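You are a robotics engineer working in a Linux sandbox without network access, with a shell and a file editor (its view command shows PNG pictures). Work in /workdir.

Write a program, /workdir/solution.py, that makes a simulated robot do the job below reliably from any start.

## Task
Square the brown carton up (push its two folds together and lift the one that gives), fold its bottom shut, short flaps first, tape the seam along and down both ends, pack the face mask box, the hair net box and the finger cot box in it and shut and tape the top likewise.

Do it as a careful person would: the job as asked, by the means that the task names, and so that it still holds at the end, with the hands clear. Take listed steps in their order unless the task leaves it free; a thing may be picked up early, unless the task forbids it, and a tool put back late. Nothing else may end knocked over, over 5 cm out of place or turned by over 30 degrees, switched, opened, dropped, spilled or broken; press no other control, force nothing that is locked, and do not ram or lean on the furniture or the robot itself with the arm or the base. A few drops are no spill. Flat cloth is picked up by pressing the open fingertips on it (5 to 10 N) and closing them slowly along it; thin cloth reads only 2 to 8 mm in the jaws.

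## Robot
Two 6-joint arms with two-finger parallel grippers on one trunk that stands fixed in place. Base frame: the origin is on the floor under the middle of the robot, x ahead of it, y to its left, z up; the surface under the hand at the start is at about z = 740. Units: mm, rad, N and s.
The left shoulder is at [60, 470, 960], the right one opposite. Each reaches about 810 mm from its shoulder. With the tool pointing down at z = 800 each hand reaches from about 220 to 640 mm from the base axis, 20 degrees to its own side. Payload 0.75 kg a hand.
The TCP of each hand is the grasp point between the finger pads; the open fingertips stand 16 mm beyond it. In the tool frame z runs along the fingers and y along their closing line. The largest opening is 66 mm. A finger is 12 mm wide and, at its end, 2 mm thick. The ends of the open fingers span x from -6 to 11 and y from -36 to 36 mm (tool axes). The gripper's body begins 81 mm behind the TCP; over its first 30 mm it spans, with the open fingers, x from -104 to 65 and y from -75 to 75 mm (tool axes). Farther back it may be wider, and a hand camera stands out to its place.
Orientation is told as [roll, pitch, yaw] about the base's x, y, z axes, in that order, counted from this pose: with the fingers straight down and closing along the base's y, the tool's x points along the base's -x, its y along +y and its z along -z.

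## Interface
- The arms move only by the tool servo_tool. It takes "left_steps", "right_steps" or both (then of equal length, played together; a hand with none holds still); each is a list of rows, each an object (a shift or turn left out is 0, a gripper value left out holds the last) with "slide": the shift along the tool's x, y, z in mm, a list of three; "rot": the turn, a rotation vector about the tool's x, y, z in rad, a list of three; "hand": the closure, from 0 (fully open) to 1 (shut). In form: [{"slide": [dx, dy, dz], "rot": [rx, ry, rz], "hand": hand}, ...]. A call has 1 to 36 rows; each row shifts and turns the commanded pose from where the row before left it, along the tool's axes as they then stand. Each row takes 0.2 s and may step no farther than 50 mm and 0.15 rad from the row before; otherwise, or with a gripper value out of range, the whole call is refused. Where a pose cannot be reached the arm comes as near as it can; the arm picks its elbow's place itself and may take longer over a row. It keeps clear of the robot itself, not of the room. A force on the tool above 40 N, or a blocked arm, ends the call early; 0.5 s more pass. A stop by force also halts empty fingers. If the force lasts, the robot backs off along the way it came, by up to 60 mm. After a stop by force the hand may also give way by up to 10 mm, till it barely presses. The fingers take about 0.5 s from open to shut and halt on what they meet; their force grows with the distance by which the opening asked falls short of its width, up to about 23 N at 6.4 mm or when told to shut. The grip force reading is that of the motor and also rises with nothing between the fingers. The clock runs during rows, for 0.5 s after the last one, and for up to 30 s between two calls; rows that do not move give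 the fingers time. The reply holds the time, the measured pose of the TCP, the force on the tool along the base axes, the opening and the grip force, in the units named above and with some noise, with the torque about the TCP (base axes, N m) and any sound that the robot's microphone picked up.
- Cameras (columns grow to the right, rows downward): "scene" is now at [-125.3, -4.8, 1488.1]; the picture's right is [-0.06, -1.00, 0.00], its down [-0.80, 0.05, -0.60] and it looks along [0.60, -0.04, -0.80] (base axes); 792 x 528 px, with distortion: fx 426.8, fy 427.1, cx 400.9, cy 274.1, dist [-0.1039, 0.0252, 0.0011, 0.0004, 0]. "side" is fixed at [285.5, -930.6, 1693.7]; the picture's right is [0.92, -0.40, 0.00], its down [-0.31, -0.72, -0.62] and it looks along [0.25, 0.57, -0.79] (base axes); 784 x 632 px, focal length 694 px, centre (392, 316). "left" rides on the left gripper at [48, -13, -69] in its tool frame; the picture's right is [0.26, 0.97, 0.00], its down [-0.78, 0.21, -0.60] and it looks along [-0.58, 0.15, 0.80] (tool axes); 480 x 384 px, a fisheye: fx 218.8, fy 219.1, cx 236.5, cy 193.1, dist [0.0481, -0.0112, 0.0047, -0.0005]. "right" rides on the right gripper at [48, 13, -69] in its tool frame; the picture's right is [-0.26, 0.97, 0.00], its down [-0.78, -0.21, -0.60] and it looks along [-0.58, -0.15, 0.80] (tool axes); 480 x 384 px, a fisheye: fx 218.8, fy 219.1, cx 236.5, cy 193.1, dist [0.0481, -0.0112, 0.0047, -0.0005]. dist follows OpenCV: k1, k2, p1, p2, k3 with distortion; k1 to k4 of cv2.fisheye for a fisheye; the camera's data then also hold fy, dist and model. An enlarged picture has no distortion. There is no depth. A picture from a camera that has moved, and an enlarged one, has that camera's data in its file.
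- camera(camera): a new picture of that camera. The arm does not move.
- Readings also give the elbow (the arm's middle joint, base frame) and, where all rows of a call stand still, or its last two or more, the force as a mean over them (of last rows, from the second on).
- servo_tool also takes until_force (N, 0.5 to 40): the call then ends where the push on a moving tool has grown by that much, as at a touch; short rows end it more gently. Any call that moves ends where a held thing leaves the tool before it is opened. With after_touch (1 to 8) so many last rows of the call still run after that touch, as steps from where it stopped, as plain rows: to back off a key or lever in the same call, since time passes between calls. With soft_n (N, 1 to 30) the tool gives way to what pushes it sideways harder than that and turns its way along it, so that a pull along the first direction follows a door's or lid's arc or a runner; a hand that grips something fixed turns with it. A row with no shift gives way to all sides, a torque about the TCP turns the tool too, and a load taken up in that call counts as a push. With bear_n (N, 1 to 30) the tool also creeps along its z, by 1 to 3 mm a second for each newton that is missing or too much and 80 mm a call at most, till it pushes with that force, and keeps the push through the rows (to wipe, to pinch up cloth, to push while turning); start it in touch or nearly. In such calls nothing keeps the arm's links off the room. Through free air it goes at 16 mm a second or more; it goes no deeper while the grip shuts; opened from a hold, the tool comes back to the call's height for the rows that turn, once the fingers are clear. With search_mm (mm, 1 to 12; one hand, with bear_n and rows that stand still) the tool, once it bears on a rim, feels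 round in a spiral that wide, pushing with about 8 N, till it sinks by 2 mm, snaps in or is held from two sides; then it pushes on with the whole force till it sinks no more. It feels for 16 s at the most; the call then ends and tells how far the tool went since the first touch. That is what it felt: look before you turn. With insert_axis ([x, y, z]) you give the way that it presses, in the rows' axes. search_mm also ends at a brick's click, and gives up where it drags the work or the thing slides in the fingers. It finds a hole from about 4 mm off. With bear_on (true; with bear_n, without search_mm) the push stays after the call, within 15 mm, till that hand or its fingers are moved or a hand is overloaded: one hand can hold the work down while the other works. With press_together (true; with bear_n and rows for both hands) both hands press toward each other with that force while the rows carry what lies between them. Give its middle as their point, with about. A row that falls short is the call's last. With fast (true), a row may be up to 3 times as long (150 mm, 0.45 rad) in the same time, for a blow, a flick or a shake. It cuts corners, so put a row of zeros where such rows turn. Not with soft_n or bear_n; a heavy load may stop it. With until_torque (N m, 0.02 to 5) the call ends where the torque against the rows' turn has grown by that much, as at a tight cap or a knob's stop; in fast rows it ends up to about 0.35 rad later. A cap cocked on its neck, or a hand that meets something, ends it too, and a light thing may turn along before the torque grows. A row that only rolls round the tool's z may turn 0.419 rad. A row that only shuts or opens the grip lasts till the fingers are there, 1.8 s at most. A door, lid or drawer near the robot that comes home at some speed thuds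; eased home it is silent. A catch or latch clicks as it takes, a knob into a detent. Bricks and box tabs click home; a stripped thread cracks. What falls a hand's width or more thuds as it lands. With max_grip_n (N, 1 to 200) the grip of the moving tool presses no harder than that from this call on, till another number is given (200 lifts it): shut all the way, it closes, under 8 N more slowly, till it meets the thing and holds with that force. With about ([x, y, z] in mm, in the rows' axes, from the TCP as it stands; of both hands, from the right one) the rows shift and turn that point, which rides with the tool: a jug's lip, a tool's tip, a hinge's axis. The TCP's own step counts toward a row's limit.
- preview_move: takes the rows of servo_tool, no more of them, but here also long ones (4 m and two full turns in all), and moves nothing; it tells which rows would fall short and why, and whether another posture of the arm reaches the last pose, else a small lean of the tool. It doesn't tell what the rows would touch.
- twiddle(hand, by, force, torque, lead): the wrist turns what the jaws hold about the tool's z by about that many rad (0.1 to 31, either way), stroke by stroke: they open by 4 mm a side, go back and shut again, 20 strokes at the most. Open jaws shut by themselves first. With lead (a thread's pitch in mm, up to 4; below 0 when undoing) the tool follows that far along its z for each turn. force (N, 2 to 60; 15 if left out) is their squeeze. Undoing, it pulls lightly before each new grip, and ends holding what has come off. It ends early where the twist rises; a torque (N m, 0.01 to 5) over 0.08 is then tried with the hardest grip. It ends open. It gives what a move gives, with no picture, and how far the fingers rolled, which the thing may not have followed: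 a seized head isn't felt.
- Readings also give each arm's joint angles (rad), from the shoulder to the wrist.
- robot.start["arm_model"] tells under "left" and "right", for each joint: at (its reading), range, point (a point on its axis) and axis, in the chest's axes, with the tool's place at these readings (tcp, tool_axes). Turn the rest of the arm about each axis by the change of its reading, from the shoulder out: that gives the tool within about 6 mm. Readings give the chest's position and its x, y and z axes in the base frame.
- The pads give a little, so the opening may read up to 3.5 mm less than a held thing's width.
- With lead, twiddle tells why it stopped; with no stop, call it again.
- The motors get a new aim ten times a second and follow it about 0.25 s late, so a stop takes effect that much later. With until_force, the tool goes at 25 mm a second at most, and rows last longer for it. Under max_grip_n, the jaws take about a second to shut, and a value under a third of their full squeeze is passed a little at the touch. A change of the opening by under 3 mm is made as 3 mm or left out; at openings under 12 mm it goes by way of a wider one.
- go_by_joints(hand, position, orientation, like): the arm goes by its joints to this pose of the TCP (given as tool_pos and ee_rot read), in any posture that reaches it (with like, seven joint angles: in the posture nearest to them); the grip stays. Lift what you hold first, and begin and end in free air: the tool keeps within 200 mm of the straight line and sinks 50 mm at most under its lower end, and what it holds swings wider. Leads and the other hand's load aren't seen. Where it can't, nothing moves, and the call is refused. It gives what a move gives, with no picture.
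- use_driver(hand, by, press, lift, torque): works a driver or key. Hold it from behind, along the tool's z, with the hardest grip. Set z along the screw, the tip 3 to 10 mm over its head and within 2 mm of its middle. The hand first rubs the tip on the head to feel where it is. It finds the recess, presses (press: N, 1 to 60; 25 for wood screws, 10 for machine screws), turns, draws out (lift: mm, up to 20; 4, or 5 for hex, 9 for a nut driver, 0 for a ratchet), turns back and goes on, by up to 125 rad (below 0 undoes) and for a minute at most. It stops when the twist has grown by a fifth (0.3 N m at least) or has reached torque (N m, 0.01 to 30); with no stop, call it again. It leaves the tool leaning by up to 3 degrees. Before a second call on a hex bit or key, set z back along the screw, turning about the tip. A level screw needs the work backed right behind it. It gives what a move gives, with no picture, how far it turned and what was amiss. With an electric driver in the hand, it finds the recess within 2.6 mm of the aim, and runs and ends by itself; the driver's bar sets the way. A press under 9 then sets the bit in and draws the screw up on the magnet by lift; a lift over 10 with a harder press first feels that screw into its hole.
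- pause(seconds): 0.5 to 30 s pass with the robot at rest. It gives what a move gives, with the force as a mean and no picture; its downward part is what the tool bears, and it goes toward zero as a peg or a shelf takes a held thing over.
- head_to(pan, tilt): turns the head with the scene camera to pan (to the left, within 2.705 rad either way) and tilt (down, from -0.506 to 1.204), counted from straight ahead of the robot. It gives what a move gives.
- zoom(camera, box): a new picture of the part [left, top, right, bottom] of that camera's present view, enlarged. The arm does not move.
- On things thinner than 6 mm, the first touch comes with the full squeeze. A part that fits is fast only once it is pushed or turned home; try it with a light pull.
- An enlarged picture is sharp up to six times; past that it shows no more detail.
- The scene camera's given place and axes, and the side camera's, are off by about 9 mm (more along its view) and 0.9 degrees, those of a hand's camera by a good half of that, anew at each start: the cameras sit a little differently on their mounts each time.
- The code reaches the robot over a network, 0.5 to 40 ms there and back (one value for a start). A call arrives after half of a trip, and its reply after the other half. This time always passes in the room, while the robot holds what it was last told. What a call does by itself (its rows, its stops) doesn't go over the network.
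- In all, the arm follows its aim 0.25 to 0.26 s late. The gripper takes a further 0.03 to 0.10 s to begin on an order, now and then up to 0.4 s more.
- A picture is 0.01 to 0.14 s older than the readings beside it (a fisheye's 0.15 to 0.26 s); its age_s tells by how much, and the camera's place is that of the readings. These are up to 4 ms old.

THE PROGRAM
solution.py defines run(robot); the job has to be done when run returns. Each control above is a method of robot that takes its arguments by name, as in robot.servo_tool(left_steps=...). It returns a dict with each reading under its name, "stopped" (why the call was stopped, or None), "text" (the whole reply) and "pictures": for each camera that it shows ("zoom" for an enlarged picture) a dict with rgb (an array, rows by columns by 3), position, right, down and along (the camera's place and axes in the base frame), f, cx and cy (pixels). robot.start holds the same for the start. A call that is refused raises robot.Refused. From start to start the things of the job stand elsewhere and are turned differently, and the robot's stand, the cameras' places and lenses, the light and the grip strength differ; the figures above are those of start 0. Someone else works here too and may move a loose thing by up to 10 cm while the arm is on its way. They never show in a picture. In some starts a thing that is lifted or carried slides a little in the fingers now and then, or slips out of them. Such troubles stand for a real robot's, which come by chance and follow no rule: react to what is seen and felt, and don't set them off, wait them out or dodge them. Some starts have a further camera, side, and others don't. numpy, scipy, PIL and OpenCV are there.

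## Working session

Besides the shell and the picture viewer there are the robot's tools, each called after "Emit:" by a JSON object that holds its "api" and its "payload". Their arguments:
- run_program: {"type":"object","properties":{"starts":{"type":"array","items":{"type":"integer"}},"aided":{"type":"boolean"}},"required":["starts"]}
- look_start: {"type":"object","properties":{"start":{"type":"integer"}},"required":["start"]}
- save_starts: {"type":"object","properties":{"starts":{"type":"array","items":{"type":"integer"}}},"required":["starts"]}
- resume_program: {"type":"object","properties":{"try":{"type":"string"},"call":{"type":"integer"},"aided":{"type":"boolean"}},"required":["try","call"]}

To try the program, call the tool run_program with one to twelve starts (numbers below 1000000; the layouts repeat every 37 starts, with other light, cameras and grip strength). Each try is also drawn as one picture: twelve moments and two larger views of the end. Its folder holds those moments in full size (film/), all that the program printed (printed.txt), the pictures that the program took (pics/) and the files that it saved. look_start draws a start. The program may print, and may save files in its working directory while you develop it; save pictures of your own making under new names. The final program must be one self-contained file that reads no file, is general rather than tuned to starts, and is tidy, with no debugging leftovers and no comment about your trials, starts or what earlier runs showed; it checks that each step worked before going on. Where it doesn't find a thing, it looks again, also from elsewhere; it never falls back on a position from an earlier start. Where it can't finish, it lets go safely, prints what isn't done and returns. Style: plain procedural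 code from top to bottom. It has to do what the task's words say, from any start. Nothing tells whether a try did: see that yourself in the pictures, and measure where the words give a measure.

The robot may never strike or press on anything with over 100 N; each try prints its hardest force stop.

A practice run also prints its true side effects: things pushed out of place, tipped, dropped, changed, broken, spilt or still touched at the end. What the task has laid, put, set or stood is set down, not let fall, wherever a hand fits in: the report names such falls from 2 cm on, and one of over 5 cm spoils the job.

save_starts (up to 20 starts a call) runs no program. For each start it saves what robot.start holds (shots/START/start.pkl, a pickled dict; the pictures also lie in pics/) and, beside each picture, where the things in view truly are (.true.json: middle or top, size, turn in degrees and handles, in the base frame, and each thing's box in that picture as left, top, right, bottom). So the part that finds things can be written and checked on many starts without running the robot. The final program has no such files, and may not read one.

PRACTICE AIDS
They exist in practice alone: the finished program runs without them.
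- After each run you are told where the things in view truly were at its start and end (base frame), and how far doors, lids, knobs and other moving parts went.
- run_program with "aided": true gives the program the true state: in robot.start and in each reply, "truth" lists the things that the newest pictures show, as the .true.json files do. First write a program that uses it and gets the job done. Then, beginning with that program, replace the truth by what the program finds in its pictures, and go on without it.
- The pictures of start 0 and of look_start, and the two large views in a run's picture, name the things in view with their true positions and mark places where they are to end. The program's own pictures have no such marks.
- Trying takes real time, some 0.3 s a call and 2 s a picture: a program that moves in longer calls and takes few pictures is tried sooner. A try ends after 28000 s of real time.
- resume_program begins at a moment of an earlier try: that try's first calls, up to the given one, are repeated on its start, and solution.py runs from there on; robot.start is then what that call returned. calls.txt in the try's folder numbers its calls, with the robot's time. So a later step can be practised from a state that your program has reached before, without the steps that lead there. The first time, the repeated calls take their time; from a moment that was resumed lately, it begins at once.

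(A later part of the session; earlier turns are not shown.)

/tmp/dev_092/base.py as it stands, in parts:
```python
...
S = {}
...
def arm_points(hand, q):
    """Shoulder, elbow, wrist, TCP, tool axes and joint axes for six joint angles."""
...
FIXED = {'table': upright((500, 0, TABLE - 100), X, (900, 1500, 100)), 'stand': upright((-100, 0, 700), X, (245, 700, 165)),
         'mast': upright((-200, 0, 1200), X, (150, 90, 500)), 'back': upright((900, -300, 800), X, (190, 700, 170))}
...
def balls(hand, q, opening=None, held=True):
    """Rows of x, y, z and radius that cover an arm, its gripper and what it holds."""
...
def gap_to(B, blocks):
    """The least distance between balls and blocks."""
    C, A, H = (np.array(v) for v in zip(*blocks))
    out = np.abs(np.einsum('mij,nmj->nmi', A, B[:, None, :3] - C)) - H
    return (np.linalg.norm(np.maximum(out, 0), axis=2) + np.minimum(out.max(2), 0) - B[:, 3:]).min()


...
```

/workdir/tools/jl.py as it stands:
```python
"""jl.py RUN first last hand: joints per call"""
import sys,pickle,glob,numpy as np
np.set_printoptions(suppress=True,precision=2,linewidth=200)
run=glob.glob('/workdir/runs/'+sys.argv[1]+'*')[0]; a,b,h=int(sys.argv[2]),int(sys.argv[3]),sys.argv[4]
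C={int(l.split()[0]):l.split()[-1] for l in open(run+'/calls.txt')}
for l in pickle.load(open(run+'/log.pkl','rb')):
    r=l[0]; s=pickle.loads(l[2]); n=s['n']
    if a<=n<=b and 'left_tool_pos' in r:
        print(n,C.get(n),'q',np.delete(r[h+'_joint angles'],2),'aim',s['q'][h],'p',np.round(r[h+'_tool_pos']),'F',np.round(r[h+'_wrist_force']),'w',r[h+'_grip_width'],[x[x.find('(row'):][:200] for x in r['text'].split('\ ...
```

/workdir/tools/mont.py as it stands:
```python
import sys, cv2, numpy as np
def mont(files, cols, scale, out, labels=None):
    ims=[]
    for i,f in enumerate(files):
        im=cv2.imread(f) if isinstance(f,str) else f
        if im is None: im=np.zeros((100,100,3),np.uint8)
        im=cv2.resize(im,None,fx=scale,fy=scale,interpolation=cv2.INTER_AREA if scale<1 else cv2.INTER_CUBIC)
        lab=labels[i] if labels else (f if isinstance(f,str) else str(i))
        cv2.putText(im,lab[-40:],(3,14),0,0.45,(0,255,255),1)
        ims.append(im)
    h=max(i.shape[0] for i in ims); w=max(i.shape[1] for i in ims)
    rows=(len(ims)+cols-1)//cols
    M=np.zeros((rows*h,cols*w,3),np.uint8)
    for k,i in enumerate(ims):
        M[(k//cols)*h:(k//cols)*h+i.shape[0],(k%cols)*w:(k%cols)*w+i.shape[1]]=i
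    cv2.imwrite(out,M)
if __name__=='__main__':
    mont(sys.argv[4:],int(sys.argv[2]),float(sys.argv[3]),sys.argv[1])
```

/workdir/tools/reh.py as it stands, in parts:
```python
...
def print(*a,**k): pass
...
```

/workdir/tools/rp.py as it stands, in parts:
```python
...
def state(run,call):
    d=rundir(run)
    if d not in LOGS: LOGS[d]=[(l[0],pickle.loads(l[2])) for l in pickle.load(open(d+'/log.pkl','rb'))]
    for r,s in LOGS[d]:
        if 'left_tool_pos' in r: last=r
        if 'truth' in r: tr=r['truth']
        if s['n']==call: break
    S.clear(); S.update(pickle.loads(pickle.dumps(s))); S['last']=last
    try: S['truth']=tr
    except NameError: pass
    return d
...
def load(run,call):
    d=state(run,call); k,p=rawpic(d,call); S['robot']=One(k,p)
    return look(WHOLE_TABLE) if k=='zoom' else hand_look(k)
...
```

```bash
cd /workdir && cat dev/s1.py
```

```text
# ---------------------------------------------------------------- choosing where to work

def place_change(a, b):
    """The shift and the shorter turn, in degrees, from one place on the table to another."""
    return vec(b[0] - a[0], b[1] - a[1], (b[2] - a[2] + 180) % 360 - 180)


def footprint(c, e, half):
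    """Points on the table along the sides of an oblong, as balls without size."""
    rim = vec(*[(i, j, 0) for t in np.linspace(-1, 1, 15) for s in (-1, 1) for i, j in ((t, s), (s, t))]) * (*half, 0)
    return np.column_stack([vec(*c[:2], TABLE + 9) + rim @ level(e).T, np.zeros(len(rim))])


def room_for(c, e, half):
    """How far an oblong on the table stays from the other things on it."""
    return gap_to(footprint(c, e, half), [(p, A, h + Z * 30) for name, (p, A, h) in S['things'].items() if name not in ('carton', *FIXED)])


def map_table():
    """Notes which spots belong to the table's top, which is paler than the floor beyond its edges."""
    pic = look(WHOLE_TABLE)
    S['table'] = cv2.medianBlur(np.uint8(sampled(pic, pic['light'], table_grid(np.arange(0, 900, 5), np.arange(-900, 600, 5))) > 0.56), 7)


def on_table(points):
    cells = np.int32((vec(*points)[:, :2] + (-8, 900)) / 5)
    return bool(S['table'][tuple(np.clip(cells, 0, np.subtract(S['table'].shape, 1)).T)].all())


def best_of(places, cost, merit):
    """The place with the highest merit, which is 1 at most, less its cost."""
    best = (-99, None)
    for place in sorted(places, key=cost):
        if 1 - cost(place) <= best[0]:
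            break
        value = 1
        for part in merit(place):
            value = min(value, part)
            if value - cost(place) <= best[0]:
                break
        best = max(best, (value - cost(place), place), key=lambda b: b[0])
    return best[1]


def work_place():
    """Where the standing carton is within both arms' reach, on the table and clear of the tray."""
    def cost(place):
        return (((vec(*place) - (365, -195, -65)) / (110, 90, 14)) ** 2).sum()

    def merit(place):
        c, e = vec(*place[:2], UPRIGHT), heading(place[2])
        yield 1 if on_table([c - X * 62]) else -9
        yield (room_for(c, e, (128, 93)) + 4) / 24
        yield ease('left', [squeeze('left', lean(-e, 82), c + Z * 24, e, gap) for gap in (0, 35)], 0)[0]

    x, y, yaw = best_of([(x, y, yaw) for x in range(325, 470, 10) for y in range(-275, -130, 10) for yaw in range(-74, -55, 3)], cost, merit); plan_note('work', (x, y, yaw), cost, merit)
    return vec(x, y, 0), heading(yaw)


def squaring_place(flat, c2, e2):
    """Where the flat carton is best squared up, which may be where it lies, and how far it is to slide along as it opens."""
    def cost(place):
        away = np.linalg.norm(place_change(flat, place) * (1, 1, 3))
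        return (((vec(*place) - (385, -200, -85, 65)) / (350, 250, 70, 120)) ** 2).sum() + (away > 0) * (0.12 + away / 2000)

    def merit(place):
        c, e = vec(*place[:2], TABLE), heading(place[2])
        fold, shift, tube = c - e * 205, place[3], c + e * (place[3] - 85) + Z * 88.5
        yield 1 if on_table([c + e * s - X * 45 for s in (-170, 170)]) and c[0] - 137 * abs(e[1]) - 205 * abs(e[0]) > 190 else -9
        yield (room_for(c, e, (207, 137)) + 12) / 24
        yield ease('left', squaring_poses('left', fold, e, shift), 0)[0]
        yield ease('right', squaring_poses('right', fold, e, shift)[:2], 0)[0]
        yield ease('right', squaring_poses('right', fold, e, shift)[2:], 66)[0]
        yield ease('left', creasing_poses(tube, e), 0)[0]
        for h in HANDS:
            yield best_roll(h, standing_rolls(h), standing_stations(tube, e, 86, c2, e2)[::2])[0]

    places = [tuple(flat)] + [(x, y, yaw) for x in range(330, 530, 20) for y in range(-330, -90, 15) for yaw in range(-112, -55, 8)]
    best = best_of([(*place, shift) for place in places for shift in (65, 85, 105)], cost, merit); plan_note('square', best, cost, merit)
    return best[:3], best[3]


# ---------------------------------------------------------------- squaring up and standing

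def drag_way(start, goal):
    """Places through which the flat carton can slide to its goal without meeting anything."""
    goal = start + place_change(start, goal)

    def room(a, b):
        return min(room_for(x, heading(x[2]), (207, 137)) for x in np.linspace(a, b, 12)[1:])

    rng = np.random.default_rng(0)
    ways = [[goal]] + [[start + (goal - start) * rng.random() + rng.normal(0, 1, 3) * (45, 45, 12), goal] for _ in range(120)]
    enough = min(15, room(start, start), room(goal, goal))
    return max(ways, key=lambda way: min(enough, *map(room, [start] + way, way)) - np.abs(np.diff([start] + way, axis=0) * (1, 1, 3)).sum() / 100 - len(way))


def pressing(hand, spot, place, z, facing):
    """The pose with the fingertips z above a spot of the flat carton; the hand is turned as it would be with the carton at facing."""
    p, far = (vec(*x[:2], TABLE + z) + level(heading(x[2])) @ vec(*spot, 0) for x in (place, facing))
    return tip(p, lean(homeward(hand, far), np.interp(math.hypot(far[0] - 60, far[1] - 470), (630, 750), (0, 40)) * (hand == 'left')))


def drag(goal):
    """Slides the flat carton toward a place under the right fingertips; or, if it is near, turns it under those of both hands."""
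    def on(hand, x, z):
        return pressing(hand, spots[hand], x, z, x if turning else S['place']['carton'])

    def play(places, z, **options):
        move(**{h: [on(h, x, z) for x in places] for h in spots}, **options)

    def comfort(spot):
        ends = [here + np.clip(change, -most, most) * t for t in (0, 1)]
        return min(0.4, *(ease('left', [pressing('left', spot, x, z, x) for z in (70, 8)], 0)[0] for x in ends)) + abs(spot[0]) / 1000

    here, most = S['place']['carton'], vec(15, 15, 35)
    change = place_change(here, goal)
    turning = np.linalg.norm(change[:2]) < max(12, 2 * abs(change[2])) and abs(change[2]) > 2.5
    spots = {'left': max(((-180, 0), (-160, 100), (-90, 110), (-160, -100)), key=comfort), 'right': (130, 0)} if turning else {'right': (15, 0)}
    hovering((vec(*here[:2], TABLE), heading(here[2])), find_flat, lambda c, e: [travel(h, on(h, S['place']['carton'], 60), grip=0) for h in spots])
    start = S['place']['carton']
    way = [start + np.clip(change, -most, most)] if turning else drag_way(start, vec(*goal[:2], start[2]))
    play([start], 22)
    play([start], 8, step=5, rest=1, push={h: -Z * 5 for h in spots})
    for x, x2 in zip([start] + way, way):
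        lead = {h: unit(on(h, x2, 0)[0] - on(h, x, 0)[0]) * 2 - Z * 5 for h in spots}
        play([x], 8, push=lead)
        play(np.linspace(x, x2, 6), 8, step=12, spin=0.06, rest=2)
    play(way[-1:], 16, rest=1, push={h: NOTHING for h in spots})
    play(way[-1:], 70)
    S['place']['carton'], S['things']['carton'] = way[-1], upright((*way[-1][:2], TABLE), heading(way[-1][2]), (207, 137, 14))
    park(*spots)


def lay_out(c2, e2):
    """Slides the flat carton till it lies well for squaring up; returns how far it is to slide along as it opens."""
    for _ in range(10):
        find_flat()
        goal, shift = squaring_place(S['place']['carton'], c2, e2)
        if np.abs(place_change(S['place']['carton'], goal) / (6, 6, 2.5)).max() < 1:
            break
        drag(goal)
    return shift


def slant(e, deg):
    """Tool axes with the fingers pointing down and, by deg, toward e; the jaws close along e."""
    return frame(e * sin(deg) - Z * cos(deg), x=np.cross(e, Z))


def stopping(fold, e, s, z, deg):
    """The left hand's pose with its shut fingertips s beyond the left fold and z above the table."""
    return tip(fold + e * (s - 2) + Z * z, slant(e, deg))


def hooking(fold, e, s, z, half=33):
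    """The right hand's pose with its outer fingertip, half from the TCP, s beyond the left fold and z above the table."""
    R = slant(e, -10)
    return tip(fold + e * s + Z * z, R, (2.5, half * np.sign(R[:, 1] @ e), 16))


def squaring_poses(hand, fold, e, shift):
    """The outermost poses of a hand in squaring up, from where it hovers."""
    if hand == 'left':
        return [stopping(fold, e, *s) for s in ((-12, 45, 24), (-8, 1, 24), (shift - 2, 1, 44), (shift - 28, 8, 32), (shift - 28, 50, 40), (shift - 60, 100, 40))]
    return [hooking(fold, e, *s) for s in ((428, 45, 0), (428, 0, 0), (418, 11), (shift + 160, 155))]


def touch_table(hand, at):
    """Lowers shut fingertips on the table; returns how much higher than reckoned they stand."""
    go(hand, shifted(at, Z * 8))
    go(hand, shifted(at, -Z * 2), step=4, rest=2, push=-Z * 4)
    p, R = pose(hand)
    go(hand, shifted(at, Z * 35), push=NOTHING)
    return min((p + R @ vec(x, y, 16))[2] for x in (-3.5, 8.5) for y in (-2, 2)) - TABLE


def square_up(shift, height, newtons):
    """Pushes the folds together, lifts the right one till the tube stands square, and keeps hold of it there."""
    def hover(c, e):
        for h in HANDS:
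            enter(h, squaring_poses(h, c - e * 205, e, shift), grip=0)

    def stop(s, z, deg=24):
        return stopping(fold, e, s, z, deg)

    def hook(s, z):
        return hooking(fold, e, s, z + lift)

    def strut(deg, newtons):
        return {'left': e * (newtons * cos(deg) + 1) - Z * 2, 'right': -newtons * (e * cos(deg) + Z * sin(deg))}

    def check():
        if abs((lag('left') - lag('right')) @ e - snug) > 25:
            move([aim('left')], [shifted(hook(440, 30), lag('left') * (-1, -1, 0))], step=12, push={h: NOTHING for h in HANDS})
            move([shifted(aim('left'), Z * 60 - e * 10)], [shifted(aim('right'), Z * 60)])
            raise Failed('the carton does not open')

    c, e = hovering(find_flat(), find_flat, hover)
    fold = c - e * 205
    lift = touch_table('right', hooking(fold, e, 428, 0, 0)); note('touch %.1f' % lift)
    move([stop(-14, 25)], [hook(424, 35)], grip={'right': 66})
    move([stop(-12, 5)], [hook(422, 15)], step=8)
    move([stop(-10, 1)], [hook(420, height)], step=3, rest=1, push={'left': -Z * 2})
    move([stop(0, 1)], [hook(412, height)], step=3, rest=1)
    z = height
    for _ in range(8):
        high = z - lag('right')[2] - height
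        if abs(high) < 0.8:
            break
        z -= np.clip(high * 0.7, -1.5, 1.5)
        go('right', hook(412, z), rest=1)
    move([stop(0, 1)], [hook(410, z)], rest=2, push=strut(0, newtons)); note('pressed z%.1f' % (z - lag('right')[2]), HANDS)
    snug = np.clip((lag('left') - lag('right')) @ e, -10, 10)
    move([stop(0, 1)], [hook(410, 26)], step=4, rest=2); note('lifted', HANDS)
    last = vec(7, 0, 24)
    for *now, newtons in ((20, 0, 24, 10), (35, 0, 24, 6), (60, shift - 35, 30, 2), (75, shift, 40, 2), (93, shift, 44, 2)):
        if now[0] < 70:
            check()
        way = np.linspace(last, now, 4)[1:]
        move([stop(s - 2 * (d > 35), 1.5, t) for d, s, t in way], [hook(s + 240 + 170 * cos(d), 4.5 + 170 * sin(d)) for d, s, t in way],
             step=10, push=strut(now[0], newtons))
        last = now; note('arc %d %.0f' % (now[0], (lag('left') - lag('right')) @ e - snug), HANDS)
    go('right', aim('right'), rest=1, push=strut(93, 13)['right'])
    go('left', *[stop(shift - s, z, deg) for s, z, deg in ((16, 3, 38), (28, 8, 32), (28, 50, 40), (60, 100, 40))], step=20, push=NOTHING)
    for angles, newtons in (((105,), 6), ((112, 118), 3), ((105, 94), 4)):
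        go('right', *[hook(shift + 240 + 170 * cos(d), 4.5 + 170 * sin(d)) for d in angles], step=10, push=-Z * newtons - e); note('over')
    go('right', aim('right'), rest=1, push=-Z * 14)
    return fold + e * (shift + 120) + Z * 88.5, e


def creasing(c, e, deg, off):
    """The left hand's pose with its fingertips off the lying tube's left bottom flap, when that is folded in by deg."""
    a = np.cross(Z, e)
    out, swing = -e * cos(deg) - a * sin(deg), np.interp(deg, (0, 45, 90), (0, 10, 35))
    return tip(c - e * 121.75 - a * 47 + (e * sin(deg) - a * cos(deg)) * 68 + out * off + Z * 15, lean(-e * cos(swing) - a * sin(swing), 75))


def creasing_poses(c, e):
    return [creasing(c, e, *s) for s in ((0, 40), (45, 4), (90, 4))]


def lock_square(c, e):
    """Creases the left bottom flap of the lying tube inward, which keeps the tube from falling flat again."""
    a = np.cross(Z, e)
    S['things']['carton'], S['place']['carton'] = upright(c, e, (128, 137, 90)), vec(*c[:2], azimuth(e))
    enter('left', creasing_poses(c, e))
    go('left', creasing(c, e, 0, 15))
    go('left', *[creasing(c, e, d, 4) for d in (0, 15, 30, 45)], step=15, push=(e + a) * 2.5)
    go('left', *[creasing(c, e, d, 4) for d in (60, 75, 90)], step=12, rest=2, push=a * 4.5); note('locked', HANDS)
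    go('left', *[creasing(c, e, d, 10) for d in (70, 50, 25, 0)], creasing(c, e, 0, 40), step=25, push=NOTHING)
    go('right', shifted(aim('right'), Z * 30), step=8, push=NOTHING)
    go('right', shifted(aim('right'), Z * 40 + e * 60)); note('free')


def squeeze(hand, R, p, e, gap):
    """The pose with a hand's fingertips gap away from its end wall, on the line through p along e."""
    d = e * SIDE[hand]
    return tip(p - d * (123.5 + gap), R, (2.5 + np.clip(R[:, 0] @ d * 30, -6, 6), 0, 16))


def turning_stations(p, e, p2, e2, height):
    """The squeezed line's point and direction, the share of the turn done and the fingers' gap, from before lifting to after setting down."""
    up, up2 = vec(*p[:2], height), vec(*p2[:2], height)
    return [(p, e, 0, 35)] + [(up + (up2 - up) * t, unit(e + (e2 - e) * t), t, 0) for t in np.linspace(0, 1, 13)] + [(p2, e2, 1, 30)]


def best_roll(hand, rolls, stations):
    """The ease and the first joint angles of the best of a hand's rolls, and that roll; a roll gives the tool's axes along the turn."""
    best = (-99,)
    for roll in rolls:
        if best[0] < 1:
            tried = ease(hand, [squeeze(hand, roll(e, t), p, e, gap) for p, e, t, gap in stations])
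            best = best if tried[0] <= best[0] else (*tried, roll)
    return best


def turn_over(rolls, stations):
    """Squeezes the end walls, turns the carton in the air and sets it down."""
    def play(stations, newtons=None, **options):
        way = {h: [squeeze(h, chosen[h](e, t), p, e, gap) for p, e, t, gap in stations] for h in HANDS}
        move(**way, push=None if newtons is None else {h: stations[-1][1] * SIDE[h] * newtons for h in HANDS}, **options)

    (p, e, *_), *air, (p2, e2, *_) = stations
    chosen = {}
    for h in HANDS:
        _, q, chosen[h] = best_roll(h, rolls[h], stations); say('roll %s %d %.2f' % (h, rolls[h].index(chosen[h]), _))
        if q is None:
            raise Failed('the %s arm cannot turn the carton here' % h)
        travel(h, q)
    play([(p, e, 0, 12)])
    settle(*HANDS)
    play([(p, e, 0, 0)], step=5, rest=1); note('near', HANDS)
    play([(p, e, 0, 0)], 9, rest=2); note('pinch', HANDS)
    play(air[:1], step=15); note('up')
    for k in (1, 5, 9):
        play(air[k:k + 4], 9, step=15, spin=0.1)
    held = (lag('left') - lag('right')) @ e2 > -18; note('rolled %.0f' % ((lag('left') - lag('right')) @ e2), HANDS)
    play([(p2 + Z * 25, e2, 1, 0)], step=15)
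    play([(p2 - Z * 2, e2, 1, 0)], step=6, rest=1); note('low', HANDS)
    play([(p2 - Z * 2, e2, 1, 3)], 0, rest=2)
    play([(p2 + Z * 5, e2, 1, 20), (p2 + Z * 40, e2, 1, 30)], step=10); note('free')
    if not held:
        raise Failed('the carton was not held between the hands')


def standing_rolls(hand):
    firsts = (90, 60) if hand == 'left' else (90, 60, 30, 0, -20)
    return [lambda e, t, first=first: turn(e, first - 90 * t) @ lean(-e * SIDE[hand], 90) for first in firsts]


def standing_stations(c, e, shear, c2, e2):
    return turning_stations(c + Z * 40 + e * 40 * cos(shear), e, vec(*c2[:2], BOTTOM_UP) + np.cross(Z, e2) * 40, e2, 955)


def stand_up():
    """Stands the lying tube on its top flaps at the work place."""
    c2, e2 = S['work']
    withdraw(*HANDS)
    c, e, shear = find_tube()
    if shear < 65:
        raise Failed('the carton does not stay square')
    move([aim('left')], [aim('right')], grip={'left': 60, 'right': 60})
    turn_over({h: standing_rolls(h) for h in HANDS}, standing_stations(c, e, shear, c2, e2))
    S['things']['carton'], S['place']['carton'] = upright(vec(*c2[:2], BOTTOM_UP), e2, (126, 90, 137)), vec(*c2[:2], azimuth(e2))
```

```bash
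cd /workdir && cat > /tmp/a.py <<'E'
exec(open('/workdir/tools/rp.py').read())
import re
for d in sorted(glob.glob('/workdir/runs/08[2-7]*')+glob.glob('/workdir/runs/092*')):
    if not os.path.exists(d+'/log.pkl'): continue
    prev=-9
    for l in pickle.load(open(d+'/log.pkl','rb')):
        r=l[0]
        for x in r.get('text','').split('\n'):
            if "robot's body" in x:
                s=pickle.loads(l[2]); h='left' if x.lower().startswith('left') else 'right'
                if s['n']-prev<12: prev=s['n']; continue
                prev=s['n']
                S.clear(); S.update(s); S['last']=r
                q=np.delete(r[h+'_joint angles'],2); B=balls(h,q,held=False)[:-3]
                g=[gap_to(B[i:i+1],[FIXED['stand']]) for i in range(len(B))]; i=int(np.argmin(g))
                sh,el,wr,p,R,_=arm_points(h,q)
                print(d[-13:],s['n'],s.get('stage'),h[0],'q',q,'wr',wr.round(),'p',p.round(),'gap%.0f'%g[i],i,B[i].round(),x[x.find('short'):][:16])
E
python3 /tmp/a.py
```

```text
s/082_start11 339 5 l q [ 1.16  0.8   1.97  0.   -1.09 -0.06] wr [206. 134. 846.] p [285. -48. 823.] gap23 23 [198. 151. 893.  38.] short by 3.0 mm 
s/084_start10 74 0 l q [ 1.33  1.12  0.76  0.03  0.37 -0.09] wr [198. -95. 944.] p [ 232. -246.  818.] gap-6 20 [ 150. -185.  862.   11.] short by 18.0 mm
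s/087_start15 394 5 l q [ 1.19  0.79  1.88 -0.1  -0.98 -0.04] wr [205. 107. 862.] p [264. -83. 837.] gap16 8 [182. -11. 844.  21.] short by 5.0 mm 
s/092_start59 388 5 l q [ 1.17  0.83  1.9  -0.03 -1.    0.01] wr [209. 119. 844.] p [282. -64. 813.] gap24 23 [202. 138. 890.  38.] short by 9.0 mm 
s/092_start62 728 10 r q [-0.19  0.03  2.76  0.06  0.28 -0.49] wr [ 229. -502.  976.] p [ 243. -502.  777.] gap24 15 [ 190. -501.  859.   21.] short by 5.0 mm 
s/092_start66 416 6 l q [ 1.13  0.78  1.57 -0.25  1.67  2.9 ] wr [258.  47. 923.] p [239. 202. 799.] gap24 19 [180. 134. 864.  11.] short by 8.0 mm 
s/092_start70 451 5 l q [ 1.17  0.84  1.89 -0.04 -1.   -0.02] wr [210. 117. 840.] p [282. -67. 809.] gap24 23 [203. 135. 886.  38.] short by 5.0 mm 
```

```bash
cd /workdir && sed -n '/MARK 2/,/MARK 4/p' runs/092_start67/notes.txt | cut -c1-190 | head -20; sed -n '/MARK 1/,/MARK 2/p' runs/092_start67/notes.txt | cut -c1-190 | tail -22; python3 tools/jl.py 092_start67 170 182 left | cut -c1-150
```

```text
247 MARK 2
255 SEEN carton [473 -104 -80 86 42] bad0.02 d0.5 c[475 -105 844] yaw-80 sh86 B-/-0/-/- T-/-/-/-
roll left 0 1.00
roll right 2 0.63
266 near c[474 -105 829] yaw-79 sh86 B40/-0/-1/0 T0/-0/0/0 | l p[448 32 870] e[2 2 2] r0.7 F[-4 5 4] w60 | r p[498 -246 869] e[0 -2 -1] r0.2 F[4 -1 -3] w60
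267 pinch c[473 -106 829] yaw-79 sh88 B40/-0/-0/0 T0/-0/0/0 | l p[446 30 870] e[1 0 1] r0.2 F[-4 10 2] w60 | r p[496 -246 869] e[-1 -2 -2] r0.5 F[6 -8 -4] w60
268 up c[473 -106 907] yaw-79 sh87 B40/-0/-0/0 T0/-0/0/0
271 rolled -1 c[362 -195 951] yaw-62 sh86 B40/-0/-0/0 T0/-0/0/0 | l p[340 -53 953] e[-3 -1 -5] r0.9 F[-6 10 -2] w61 | r p[462 -302 957] e[0 1 0] r0.6 F[-1 -7 1] w60
273 low c[361 -196 877] yaw-62 sh86 B40/-0/-0/0 T0/-0/-/0 | l p[338 -54 880] e[-5 -2 4] r0.5 F[-7 13 4] w61 | r p[461 -303 880] e[-1 1 5] r0.4 F[0 -7 6] w60
275 free c[360 -195 876] yaw-61 sh86 B40/-0/-1/0 T0/-0/-/1
275 MARK 3
287 SEEN carton [359 -195 -62 86 40 0 -2 2] bad0.10 d0.6 c[360 -195 876] yaw-61 sh86 B-/-0/-1/0 T-/-0/0/-
293 pinched c[357 -197 876] yaw-61 sh85 B41/-0/-2/0 T0/-0/0/- | l p[248 -174 1005] e[-2 1 3] r0.4 F[-2 7 0] w3
295 swing 20 4.0 lag 2 c[354 -191 876] yaw-61 sh90 B41/15/-1/0 T0/-0/0/-
296 swing 50 4.0 lag 4 c[351 -185 876] yaw-61 sh94 B40/42/-1/-1 T0/-0/0/1
297 swing 80 4.0 lag 2 c[352 -186 876] yaw-60 sh92 B40/76/-1/-1 T0/-0/0/1
298 swing 108 3.8 lag -1 c[351 -187 876] yaw-60 sh92 B40/111/-1/-1 T0/-0/1/1
306 back c[357 -195 876] yaw-61 sh87 B40/56/-0/-2 T0/-0/1/1 | r p[463 -206 997] e[-1 0 -4] r0.4 F[7 4 2] w3
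311 left c[359 -196 876] yaw-62 sh88 B99/56/-2/-1 T0/-0/1/1 | l p[314 -130 935] e[-3 1 -2] r0.5 F[-1 -1 4] w16
313 cage c[359 -196 876] yaw-62 sh88 B100/92/-2/-1 T0/-0/1/1 | r p[455 -211 941] e[1 1 4] r0.6 F[2 0 9] w30
[rip, rip, rip]
732 118 11 > 112 2 15 th-41 psi0 c 2 1
743 backing c[364 -199 792] yaw-67 sh88 B90/-/90/90 T90/90/90/90 | l p[311 -69 824] e[1 2 0] r0.3 F[-2 6 2] w64
744 GUN [-135 -26 5 -42 -1 0] bad0.47 true th-41 psi-1 sp[-128 -26 1] rollerr[7 0 -6]
747 159 -6 > 162 3 -10 th-42 psi-1 c 3 2
[rip]
748 133 -6 > 137 4 -28 th-40 psi-6 c 2 4
[rip, snap, rip]
750 133 -42 > 138 4 -61 th-40 psi-6 c 1 4
[rip]
[snap]
753 PLAN ground [438 -450 11] cost0.06 [1 1 1 1 1]
755 GUN [-132 -26 5 -43 -1 0] bad0.19 true th-43 psi-2 sp[-129 -27 0] rollerr[3 3 -6]
757 nose c[366 -197 792] yaw-69 sh88 B90/-/90/90 T90/-/90/90 | r p[507 -465 987] e[-1 -3 -4] r0.5 F[0 0 -1] w22
759 laid c[366 -197 792] yaw-69 sh88 B90/-/90/90 T90/-/90/90 | r p[312 -502 779] e[-2 -1 -1] r0.2 F[-5 -1 10] w22
760 slid c[366 -197 792] yaw-69 sh88 B90/-/90/90 T90/-/90/90 | r p[305 -468 781] e[0 -2 -1] r0.4 F[-2 -3 11] w22
766 SEEN tape gun [427 -449 -5] bad0.24 d0.5 err[-0. 1.]
772 SEEN carton [364 -196 -70 92 90 90 90 90] bad0.07 d0.3 c[366 -197 792] yaw-69 sh88 B-/-/-/- T-/90/90/90
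773 TAPE 90 92 103 119 132 144 156 173 191 213 235 252 267 293 318 336 366 min 90
777 TAPE 322 322 319 317 312 309 305 300 298 300 297 294 297 288 287 288 285 285 286 290 294 min 285
779 TAPE 613 610 606 604 601 598 598 603 602 600 590 583 578 579 576 574 563 545 536 538 538 min 536
779 MARK 11
170 servo_tool q [0.78 0.7  1.65 0.46 0.46 0.71] aim [0.8  0.71 1.64 0.42 0.44 0.78] p [404.  74. 758.] F [-3.  3.  2.] w 0.0 
171 servo_tool q [0.78 0.7  1.65 0.46 0.46 0.71] aim [0.8  0.71 1.64 0.42 0.44 0.78] p [404.  74. 758.] F [-3.  4.  2.] w 0.0 
172 servo_tool q [0.79 0.7  1.64 0.45 0.46 0.73] aim [0.8  0.71 1.64 0.42 0.44 0.78] p [405.  70. 760.] F [-9. 18.  3.] w 0.0 
173 servo_tool q [0.79 0.7  1.64 0.44 0.46 0.73] aim [0.8  0.71 1.64 0.42 0.44 0.78] p [404.  69. 760.] F [-8. 17.  0.] w 0.0 
174 servo_tool q [0.79 0.7  1.64 0.45 0.46 0.72] aim [0.8  0.71 1.64 0.42 0.44 0.78] p [404.  68. 760.] F [-3. 10. -0.] w 0.0 
175 servo_tool q [0.79 0.7  1.64 0.45 0.46 0.72] aim [0.8  0.71 1.64 0.42 0.44 0.78] p [403.  69. 760.] F [-3.  7.  3.] w 0.0 
176 servo_tool q [0.78 0.73 1.63 0.64 0.41 0.55] aim [0.8  0.75 1.61 0.62 0.37 0.6 ] p [412.  57. 757.] F [-12.  18.  13.] w 0.0 
177 servo_tool q [0.77 0.74 1.62 0.75 0.4  0.44] aim [0.81 0.81 1.58 1.2  0.29 0.04] p [415.  53. 757.] F [ 0. -1.  1.] w 0.0 
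178 servo_tool q [0.78 0.73 1.61 0.74 0.4  0.45] aim [0.78 0.74 1.63 0.71 0.37 0.5 ] p [417.  48. 764.] F [ 2. -1. -1.] w 24.9 
179 servo_tool q [0.74 0.55 1.75 0.7  0.44 0.46] aim [0.75 0.56 1.76 0.66 0.43 0.52] p [408.  76. 817.] F [ 4. -4. -3.] w 24.9 
180 servo_tool q [-0.34 -0.22  1.74  0.06  1.62 -0.07] aim [-0.31 -0.21  1.74  0.    1.6  -0.  ] p [ 340.  554. 1081.] F [ 0. -1. -3.] w 24.9 
181 go_by_joints q [-0.33 -0.22  1.74  0.04  1.63 -0.07] aim [-0.31 -0.21  1.74  0.    1.6  -0.  ] p [ 338.  557. 1080.] F [-2. -0. -1.] w 24.9 
182 servo_tool q [-0.33 -0.22  1.74  0.04  1.63 -0.07] aim [-0.31 -0.21  1.74  0.    1.6  -0.  ] p [ 338.  557. 1080.] F [-2.  1.  0.] w 24.9 
```

```bash
cd /workdir && sed -n '/MARK 7/,/MARK 8/p' runs/092_start60/notes.txt | cut -c1-170; grep -h 'PLAN work' runs/092*/notes.txt runs/087*/notes.txt | awk '{print $4,$5,$6,$7}' | sort | uniq -c
```

```text
474 MARK 7
480 SEEN carton [365 -189 -67 92 0 0 0 1] bad0.05 d0.5 c[363 -192 792] yaw-67 sh88 B-/90/-/- T-/-0/-/0
482 SEEN hair net box [498 93 89 3 0 0] bad0.02 d0.8 err[2. 3.]
grips [-9. -9. 1. -9. 1. -9. 1. -9.]
grips [-9. -9. 1. -9. 1. -9. 1. -9.]
484 SEEN hair net box left [498 91 89 4 0 0] bad0.05 d0.5 err[2. 1.]
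489 gripped b[496 90 763] in[-12 -2 25] c[364 -192 792] yaw-67 sh8 F[-3 2 3] w49
STOP 490 stopped in row 6 (left hand): the held thing left the tool; the commanded pose is now the measured one
490 AGAIN a move was stopped: stopped in row 6 (left hand): the held thing left the tool; the commanded pose is now the measured one
492 SEEN carton [365 -189 -67 92 0 0 0 1] bad0.05 d0.5 c[364 -192 792] yaw-67 sh88 B90/-/90/90 T0/-0/1/0
500 HELD hair net [0 0 0 0 0 0] bad1.00 err[-117. -61. 202.]
503 shown b[493 113 763] in[153 116 157] c[364 -192 792] yaw-67 sh8 F[-2 0 2] w0
509 gripped b[493 113 763] in[27 121 211] c[364 -192 792] yaw-67 sh8 F[-2 -3 -1] w0
509 AGAIN the hair net box was missed
519 SEEN carton [365 -189 -67 92 0 0 0 1] bad0.05 d0.5 c[363 -192 792] yaw-67 sh88 B-/90/-/- T-/-0/-/0
521 SEEN hair net box [495 117 88 3 0 1] bad0.02 d1.5 err[2. 4.]
grips [-9. -9. 1. -9. 1. -9. 1. -9.]
grips [-9. -9. 1. -9. 1. -9. 1. -9.]
523 SEEN hair net box left [495 114 89 5 0 0] bad0.05 d0.6 err[2. 1.]
531 gripped b[494 113 763] in[-14 -3 26] c[364 -192 792] yaw-67 sh8 F[-4 1 2] w49
532 lifted b[491 114 836] in[-12 -3 27] c[364 -192 792] yaw-67 sh8 F[3 -2 -5] w49
539 HELD hair net [1 0 -2 0 -2 -1] bad0.06 err[2. 1. -0.]
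542 shown b[374 52 967] in[-12 -1 24] c[364 -192 792] yaw-67 sh8 F[2 -1 -3] w49
548 gripped b[374 51 969] in[25 0 0] c[364 -192 792] yaw-67 sh8 F[-1 -1 2] w49
550 taken b[373 50 968] in[25 -1 0] c[364 -192 792] yaw-67 sh8 F[-2 -5 -1] w49
553 SEEN carton [365 -189 -67 92 0 1 0 1] bad0.07 d0.6 c[363 -192 792] yaw-67 sh88 B90/90/90/90 T0/-0/1/0
554 over b[348 -152 902] in[26 -2 0] c[363 -192 792] yaw-67 sh8 F[0 0 1] w49
555 in b[345 -142 826] in[26 -2 0] c[363 -192 792] yaw-67 sh8 F[1 0 1] w49
556 down b[344 -142 812] in[26 -3 0] c[363 -192 792] yaw-67 sh8 F[0 0 2] w49
558 left b[345 -142 808] in[34 2 158] c[363 -192 792] yaw-67 sh8 F[0 0 -3] w66
559 HELD hair net [100] bad0.00 err[-0. 1. 20.]
559 MARK 8
      1 [345 -205 -68] cost0.09
     38 [365 -195 -65] cost0.00
      4 [365 -205 -65] cost0.01
      3 [365 -225 -65] cost0.11
      2 [385 -195 -65] cost0.03
```

```bash
cd /workdir && sed -n '/MARK 1$/,/MARK 2$/p' runs/092_start67/notes.txt | cut -c1-200; grep 'PLAN square' runs/092_start67/notes.txt; grep -h 'arc 60' runs/092*/notes.txt runs/087*/notes.txt | cut -c1-170
```

```text
152 MARK 1
154 SEEN carton [470 -134 289 0] bad0.03 d0.4
154 PLAN square [470 -135 -72 65] cost0.28 [1. 1. 1. 1. 1. 1. 1. 0.9]
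156 SEEN carton [470 -134 289 0] bad0.03 d0.4
160 SEEN carton [470 -134 289 0] bad0.02 d0.4 c[469 -134 747] yaw-71 sh2 B0/0/0/0 T0/-/0/0
163 touch 0.4 c[469 -134 747] yaw-71 sh2 B0/0/0/0 T0/-/0/0
172 pressed z8.3 c[469 -133 747] yaw-71 sh2 B0/0/0/0 T0/-/0/0 | l p[403 68 757] e[0 0 1] r0.2 F[-9 18 3] w0 | r p[529 -297 770] e[0 2 2] r0.3 F[-1 -13 4] w66
173 lifted c[467 -135 754] yaw-71 sh2 B0/0/0/0 T0/-/0/0 | l p[404 67 757] e[1 -2 2] r0.5 F[-8 17 0] w0 | r p[527 -299 784] e[-2 0 -4] r0.9 F[6 -12 -2] w66
174 arc 20 7 c[466 -134 769] yaw-71 sh2 B0/0/0/0 T0/-/0/0 | l p[402 66 758] e[-1 -3 1] r0.7 F[-3 10 0] w0 | r p[524 -298 814] e[-2 -9 -10] r1.2 F[3 -9 -2] w66
175 arc 35 21 c[464 -130 789] yaw-71 sh2 B0/0/0/0 T0/-/0/0 | l p[402 67 756] e[-1 -1 0] r0.4 F[-3 7 3] w0 | r p[523 -289 856] e[4 -20 -8] r1.7 F[4 -9 -1] w66
176 arc 60 57 c[471 -135 816] yaw-71 sh2 B0/0/0/0 T0/-/0/0 | l p[411 55 753] e[-1 12 -3] r1.5 F[-12 18 13] w0 | r p[529 -286 910] e[17 -39 -3] r3.8 F[4 -11 1] w66
STOP 177 stopped in row 4 (left hand): the force on the tool passed its limit at 43 N (the readings are from after the stop); the commanded pose is now the measured one
177 AGAIN a move was stopped: stopped in row 4 (left hand): the force on the tool passed its limit at 43 N (the readings are from after the stop); the commanded pose is now the measured one
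185 SEEN carton [486 -166 288 0] bad0.03 d0.5
185 PLAN square [470 -135 -72 65] cost0.30 [1. 1. 1. 1. 1. 1. 1. 0.9]
188 SEEN carton [486 -166 288 0] bad0.04 d0.5 c[484 -165 748] yaw-72 sh3 B0/0/0/0 T0/-/0/0
198 SEEN carton [476 -138 287 0] bad0.02 d0.4
198 PLAN square [470 -135 -72 65] cost0.28 [1. 1. 1. 1. 1. 1. 1. 0.9]
201 SEEN carton [476 -138 287 0] bad0.02 d0.4 c[475 -137 747] yaw-72 sh2 B0/-0/0/0 T0/-/0/0
211 SEEN carton [473 -136 287 0] bad0.02 d0.4
211 PLAN square [470 -135 -72 65] cost0.28 [1. 1. 1. 1. 1. 1. 1. 0.9]
213 SEEN carton [473 -136 287 0] bad0.03 d0.4
217 SEEN carton [473 -136 287 0] bad0.03 d0.4 c[472 -135 747] yaw-72 sh2 B0/-0/0/0 T0/-/0/0
220 touch 0.4 c[472 -135 747] yaw-72 sh2 B0/-0/0/0 T0/-/0/0
226 pressed z8.4 c[472 -135 747] yaw-72 sh2 B0/-0/0/0 T0/-/0/0 | l p[412 68 757] e[0 -1 2] r0.4 F[-8 22 5] w0 | r p[527 -301 770] e[1 2 1] r0.5 F[6 -15 4] w66
227 lifted c[470 -136 753] yaw-73 sh6 B0/-0/0/0 T0/-/0/0 | l p[412 68 757] e[0 -1 1] r0.4 F[-8 20 2] w0 | r p[524 -302 783] e[-3 1 -5] r0.8 F[5 -17 -2] w66
228 arc 20 3 c[468 -133 769] yaw-73 sh18 B0/-0/0/0 T0/-/0/0 | l p[412 67 757] e[0 -2 1] r0.7 F[-4 10 1] w0 | r p[522 -296 817] e[-1 -3 -8] r1.0 F[3 -8 -2] w66
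229 arc 35 6 c[466 -125 789] yaw-73 sh32 B0/-0/0/0 T0/-/0/0 | l p[412 66 758] e[0 -3 1] r0.6 F[-1 5 0] w0 | r p[518 -279 856] e[0 -6 -7] r1.1 F[2 -6 -2] w66
230 arc 60 16 c[468 -126 814] yaw-73 sh54 B0/-0/0/0 T0/-/0/0 | l p[419 47 754] e[-1 4 -1] r0.3 F[-4 6 4] w0 | r p[512 -259 905] e[1 -9 -8] r1.4 F[1 -3 -3] w66
231 arc 75 16 c[473 -138 823] yaw-73 sh69 B0/-0/0/0 T0/-/0/0 | l p[430 19 752] e[1 6 -1] r0.6 F[-3 5 2] w0 | r p[510 -252 925] e[2 -8 -6] r0.9 F[1 -2 -2] w66
232 arc 93 11 c[465 -114 829] yaw-72 sh90 B0/-0/0/0 T0/-/0/0 | l p[429 14 751] e[-1 1 -2] r0.3 F[2 -2 0] w0 | r p[495 -200 935] e[2 -6 -1] r0.7 F[-6 -5 1] w66
235 over c[458 -93 826] yaw-72 sh105 B0/-0/0/0 T0/-/0/0
236 over c[454 -78 820] yaw-73 sh116 B0/-0/0/0 T0/-/0/0
237 over c[462 -107 828] yaw-73 sh95 B0/-0/0/0 T0/-/0/0
244 locked c[476 -110 829] yaw-78 sh89 B83/-0/0/0 T0/-/0/0 | l p[399 -63 852] e[9 8 1] r1.2 F[-5 6 2] w0 | r p[495 -199 935] e[3 -8 -1] r1.0 F[3 0 13] w66
247 free c[473 -104 829] yaw-79 sh86 B40/-0/-0/0 T0/-/0/0
247 MARK 2
71 PLAN square [470 -135 -72 65] cost0.34 [1. 1. 1. 1. 1. 1. 1. 0.9]
84 PLAN square [470 -135 -72 65] cost0.31 [1. 1. 1. 1. 1. 1. 1. 0.9]
100 PLAN square [470 -135 -72 65] cost0.28 [1. 1. 1. 1. 1. 1. 1. 0.9]
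152 PLAN square [470 -135 -72 65] cost0.28 [1. 1. 1. 1. 1. 1. 1. 0.9]
154 PLAN square [470 -135 -72 65] cost0.28 [1. 1. 1. 1. 1. 1. 1. 0.9]
185 PLAN square [470 -135 -72 65] cost0.30 [1. 1. 1. 1. 1. 1. 1. 0.9]
198 PLAN square [470 -135 -72 65] cost0.28 [1. 1. 1. 1. 1. 1. 1. 0.9]
211 PLAN square [470 -135 -72 65] cost0.28 [1. 1. 1. 1. 1. 1. 1. 0.9]
185 arc 60 21 c[519 -164 814] yaw-81 sh49 B0/-0/0/0 T0/-0/0/0 | l p[491 11 755] e[6 8 0] r0.7 F[-7 9 3] w0 | r p[539 -311 908] e[1 -11 -7] r1.3 F[0 -3 -1] w66
158 arc 60 13 c[353 -202 816] yaw-98 sh53 B0/-/0/0 T0/-/0/0 | l p[380 -24 755] e[1 2 -1] r0.4 F[-2 6 0] w0 | r p[339 -337 909] e[-2 -6 -4] r0.9 F[0 -3 -2] w66
184 arc 60 13 c[373 -265 816] yaw-90 sh53 B0/0/0/0 T0/-0/0/0 | l p[374 -86 755] e[3 5 0] r0.4 F[-5 10 3] w0 | r p[377 -403 911] e[0 -5 -2] r0.7 F[0 -3 -3] w66
169 arc 60 17 c[450 -188 815] yaw-73 sh52 B0/-0/0/0 T0/-0/0/0 | l p[399 -8 755] e[2 5 -1] r0.5 F[-4 7 3] w0 | r p[491 -314 909] e[0 -8 -7] r1.0 F[1 -2 -2] w66
200 arc 60 14 c[432 -136 814] yaw-82 sh53 B0/-0/0/0 T0/-0/0/0 | l p[412 44 755] e[2 5 0] r0.5 F[-4 7 3] w0 | r p[457 -272 909] e[1 -7 -7] r0.9 F[2 -3 -3] w66
168 arc 60 22 c[445 -223 815] yaw-83 sh48 B0/-0/0/-0 T0/-/0/0 | l p[420 -45 755] e[6 10 0] r0.9 F[-8 15 7] w0 | r p[460 -367 908] e[0 -9 -5] r0.9 F[1 -3 -2] w66
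168 arc 60 11 c[472 -139 814] yaw-71 sh55 B0/-0/0/0 T0/0/0/0 | l p[422 31 756] e[4 4 1] r0.3 F[-4 7 4] w0 | r p[518 -271 909] e[2 -7 -7] r1.0 F[1 -2 -3] w66
155 arc 60 13 c[368 -147 816] yaw-101 sh54 B0/-0/0/0 T0/-0/0/0 | l p[404 30 755] e[2 4 -1] r0.4 F[-4 7 3] w0 | r p[344 -281 910] e[0 -5 -4] r1.0 F[-2 -4 -3] w66
176 arc 60 57 c[471 -135 816] yaw-71 sh2 B0/0/0/0 T0/-/0/0 | l p[411 55 753] e[-1 12 -3] r1.5 F[-12 18 13] w0 | r p[529 -286 910] e[17 -39 -3] r3.8 F[4 -11 1] w66
230 arc 60 16 c[468 -126 814] yaw-73 sh54 B0/-0/0/0 T0/-/0/0 | l p[419 47 754] e[-1 4 -1] r0.3 F[-4 6 4] w0 | r p[512 -259 905] e[1 -9 -8] r1.4 F[1 -3 -3] w66
173 arc 60 16 c[439 -249 815] yaw-82 sh53 B0/-0/0/0 T0/-/0/0 | l p[410 -67 754] e[4 5 -1] r0.6 F[-6 11 4] w0 | r p[454 -384 908] e[-1 -9 -6] r1.0 F[0 -4 -4] w66
191 arc 60 12 c[372 -277 816] yaw-88 sh55 B0/-0/0/0 T0/-0/0/0 | l p[371 -100 754] e[3 5 -1] r0.6 F[-4 11 3] w0 | r p[382 -416 908] e[-1 -5 -4] r0.8 F[0 -2 -2] w66
170 arc 60 11 c[429 -265 815] yaw-82 sh55 B0/-0/0/0 T0/-/0/0 | l p[406 -83 754] e[0 2 -1] r0.5 F[-4 7 2] w0 | r p[454 -394 908] e[-1 -6 -4] r0.6 F[0 -3 -3] w66
161 arc 60 11 c[410 -211 816] yaw-83 sh54 B0/-0/0/0 T0/-0/0/0 | l p[393 -37 754] e[1 2 -1] r0.4 F[-5 8 4] w0 | r p[434 -350 910] e[1 -6 -5] r1.1 F[0 -3 -3] w66
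176 arc 60 14 c[424 -226 815] yaw-73 sh53 B0/-0/-0/0 T0/-0/0/0 | l p[383 -46 756] e[3 6 1] r0.5 F[-5 9 3] w0 | r p[476 -351 909] e[1 -8 -6] r1.0 F[0 -4 -3] w66
162 arc 60 15 c[483 -166 814] yaw-72 sh54 B0/-0/0/0 T0/-0/0/0 | l p[435 5 754] e[2 8 -1] r0.7 F[-8 13 7] w0 | r p[534 -301 908] e[0 -8 -9] r1.5 F[0 -3 -3] w66
161 arc 60 16 c[379 -267 816] yaw-91 sh52 B0/-0/0/0 T0/-/0/0 | l p[380 -84 756] e[4 7 0] r0.4 F[-5 11 4] w0 | r p[374 -403 912] e[-2 -5 -3] r0.5 F[-1 -3 -3] w66
163 arc 60 15 c[486 -104 813] yaw-73 sh54 B0/-0/0/0 T0/-0/0/0 | l p[438 67 755] e[1 5 -1] r0.5 F[-4 7 2] w0 | r p[538 -238 905] e[4 -9 -9] r1.1 F[0 -3 -2] w66
163 arc 60 15 c[461 -152 814] yaw-73 sh53 B0/0/-0/0 T0/-0/0/0 | l p[413 21 755] e[2 6 -1] r0.8 F[-5 7 4] w0 | r p[509 -286 908] e[0 -10 -7] r1.0 F[1 -2 -2] w66
187 arc 60 11 c[365 -256 816] yaw-98 sh55 B0/0/0/0 T0/-/0/0 | l p[385 -81 755] e[3 4 0] r0.7 F[-6 11 3] w0 | r p[335 -393 909] e[-2 -5 -4] r0.8 F[0 -3 -2] w66
145 arc 60 6 c[407 -228 815] yaw-78 sh57 B0/-0/0/0 T0/-/0/0 | l p[383 -53 754] e[4 4 -1] r0.6 F[-4 8 4] w0 | r p[443 -363 910] e[1 -5 -4] r0.6 F[0 -4 -2] w66
173 arc 60 17 c[360 -223 816] yaw-100 sh52 B0/-0/0/0 T0/-0/0/0 | l p[387 -44 756] e[4 6 0] r0.6 F[-4 9 3] w0 | r p[337 -359 911] e[0 -5 -3] r0.9 F[-1 -4 -3] w66
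160 arc 60 9 c[375 -226 816] yaw-89 sh55 B0/-0/0/0 T0/-0/0/0 | l p[375 -52 755] e[-1 2 0] r0.6 F[-5 9 4] w0 | r p[377 -366 910] e[0 -5 -4] r0.8 F[0 -3 -3] w66
177 arc 60 15 c[376 -249 814] yaw-89 sh53 B0/-0/0/0 T0/-0/0/0 | l p[375 -71 755] e[3 6 0] r0.6 F[-4 9 3] w0 | r p[380 -391 907] e[-1 -6 -5] r0.8 F[0 -3 -2] w66
146 arc 60 15 c[408 -179 815] yaw-90 sh52 B0/-0/0/0 T0/-/0/0 | l p[415 1 755] e[2 6 -1] r0.7 F[-7 12 6] w0 | r p[412 -319 908] e[-1 -7 -6] r0.8 F[0 -4 -3] w66
```

```bash
cd /workdir && for f in runs/092*/notes.txt runs/087*/notes.txt runs/085*/notes.txt; do echo -n "${f:5:12} "; grep 'pressed z\|lifted c\|arc [236]' $f | head -5 | awk '{ if ($2=="pressed") {printf "%s F%s,%s ", $3, $(NF-14),$(NF-2)} else if ($2=="lifted") {for(i=1;i<=NF;i++) if ($i ~ /^sh/) printf "%s ",$i} else {printf "| %s ", $4; for(i=1;i<=NF;i++) if ($i ~ /^sh/) printf "%s ",$i} }'; echo; done
```

```text
092_start55/ z10.3 F3],-12 sh6 | 6 sh13 | 19 sh13 | 21 sh49 
092_start59/ z10.1 F2],-13 sh7 | 3 sh14 | 4 sh32 | 13 sh53 
092_start60/ z9.5 F2],-15 sh7 | 2 sh19 | 4 sh34 | 13 sh53 
092_start61/ z9.3 F2],-12 sh6 | 6 sh13 | 18 sh13 | 17 sh52 
092_start62/ z10.7 F3],-15 sh7 | 4 sh15 | 17 sh15 | 14 sh53 
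092_start64/ z10.1 F1],-12 sh6 | 4 sh14 | 18 sh14 | 22 sh48 
092_start65/ z9.3 F1],-12 sh6 | 4 sh15 | 16 sh15 | 11 sh55 
092_start66/ z10.6 F2],-15 sh6 | 4 sh13 | 6 sh33 | 13 sh54 
092_start67/ z8.3 F3],-13 sh2 | 7 sh2 | 21 sh2 | 57 sh2 
092_start69/ z8.2 F3],-12 sh7 | 5 sh13 | 19 sh13 | 16 sh53 
092_start70/ z9.4 F2],-15 sh7 | 2 sh19 | 4 sh34 | 12 sh55 
092_start71/ z9.6 F2],-13 sh7 | 2 sh19 | 5 sh33 | 11 sh55 
087_start13/ z9.1 F2],-13 sh6 | 4 sh14 | 8 sh28 | 11 sh54 
087_start14/ z9.7 F2],-12 sh6 | 3 sh18 | 5 sh32 | 14 sh53 
087_start15/ z10.5 F2],-12 sh5 | 5 sh14 | 18 sh14 | 15 sh54 
087_start16/ z9.5 F2],-12 sh7 | 4 sh14 | 11 sh24 | 16 sh52 
087_start2/n z10.4 F3],-13 sh5 | 4 sh15 | 19 sh15 | 15 sh54 
087_start37/ z9.4 F3],-12 sh5 | 4 sh15 | 18 sh15 | 15 sh53 
087_start38/ z9.4 F1],-15 sh7 | 3 sh19 | 4 sh34 | 11 sh55 
087_start4/n z10.5 F1],-12 sh6 | 2 sh18 | 3 sh33 | 6 sh57 
087_start48/ z10.6 F1],-13 sh7 | 4 sh14 | 4 sh34 | 17 sh52 
087_start6/n z9.8 F1],-12 sh7 | 4 sh14 | 3 sh34 | 9 sh55 
087_start7/n z11.1 F2],-12 sh6 | 4 sh14 | 5 sh32 | 15 sh53 
087_start9/n z10.3 F2],-13 sh6 | 3 sh14 | 5 sh31 | 15 sh52 
085_start10/ z9.2 F3],-14 sh7 | 4 sh15 | 4 sh33 | 12 sh54 
085_start12/ 
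085_start19/ z9.4 F2],-13 sh6 | 3 sh18 | 5 sh33 | 11 sh56 
085_start20/ z9.7 F1],-13 sh5 | 4 sh17 | 7 sh32 | 11 sh56 
085_start21/ z9.9 F1],-15 sh6 | 1 sh18 | 4 sh33 | 9 sh56 
085_start26/ z9.6 F2],-12 sh7 | 2 sh19 | 4 sh34 | 15 sh54 
085_start31/ z8.4 F1],-12 sh6 | 2 sh19 | 4 sh34 | 13 sh53 
085_start35/ z9.6 F1],-14 sh6 | 4 sh14 | 19 sh14 | 18 sh51 
085_start5/n z8.9 F2],-13 sh6 | 3 sh18 | 4 sh33 | 10 sh56 
085_start8/n z10.2 F1],-14 sh6 | 4 sh15 | 6 sh33 | 13 sh54 
```

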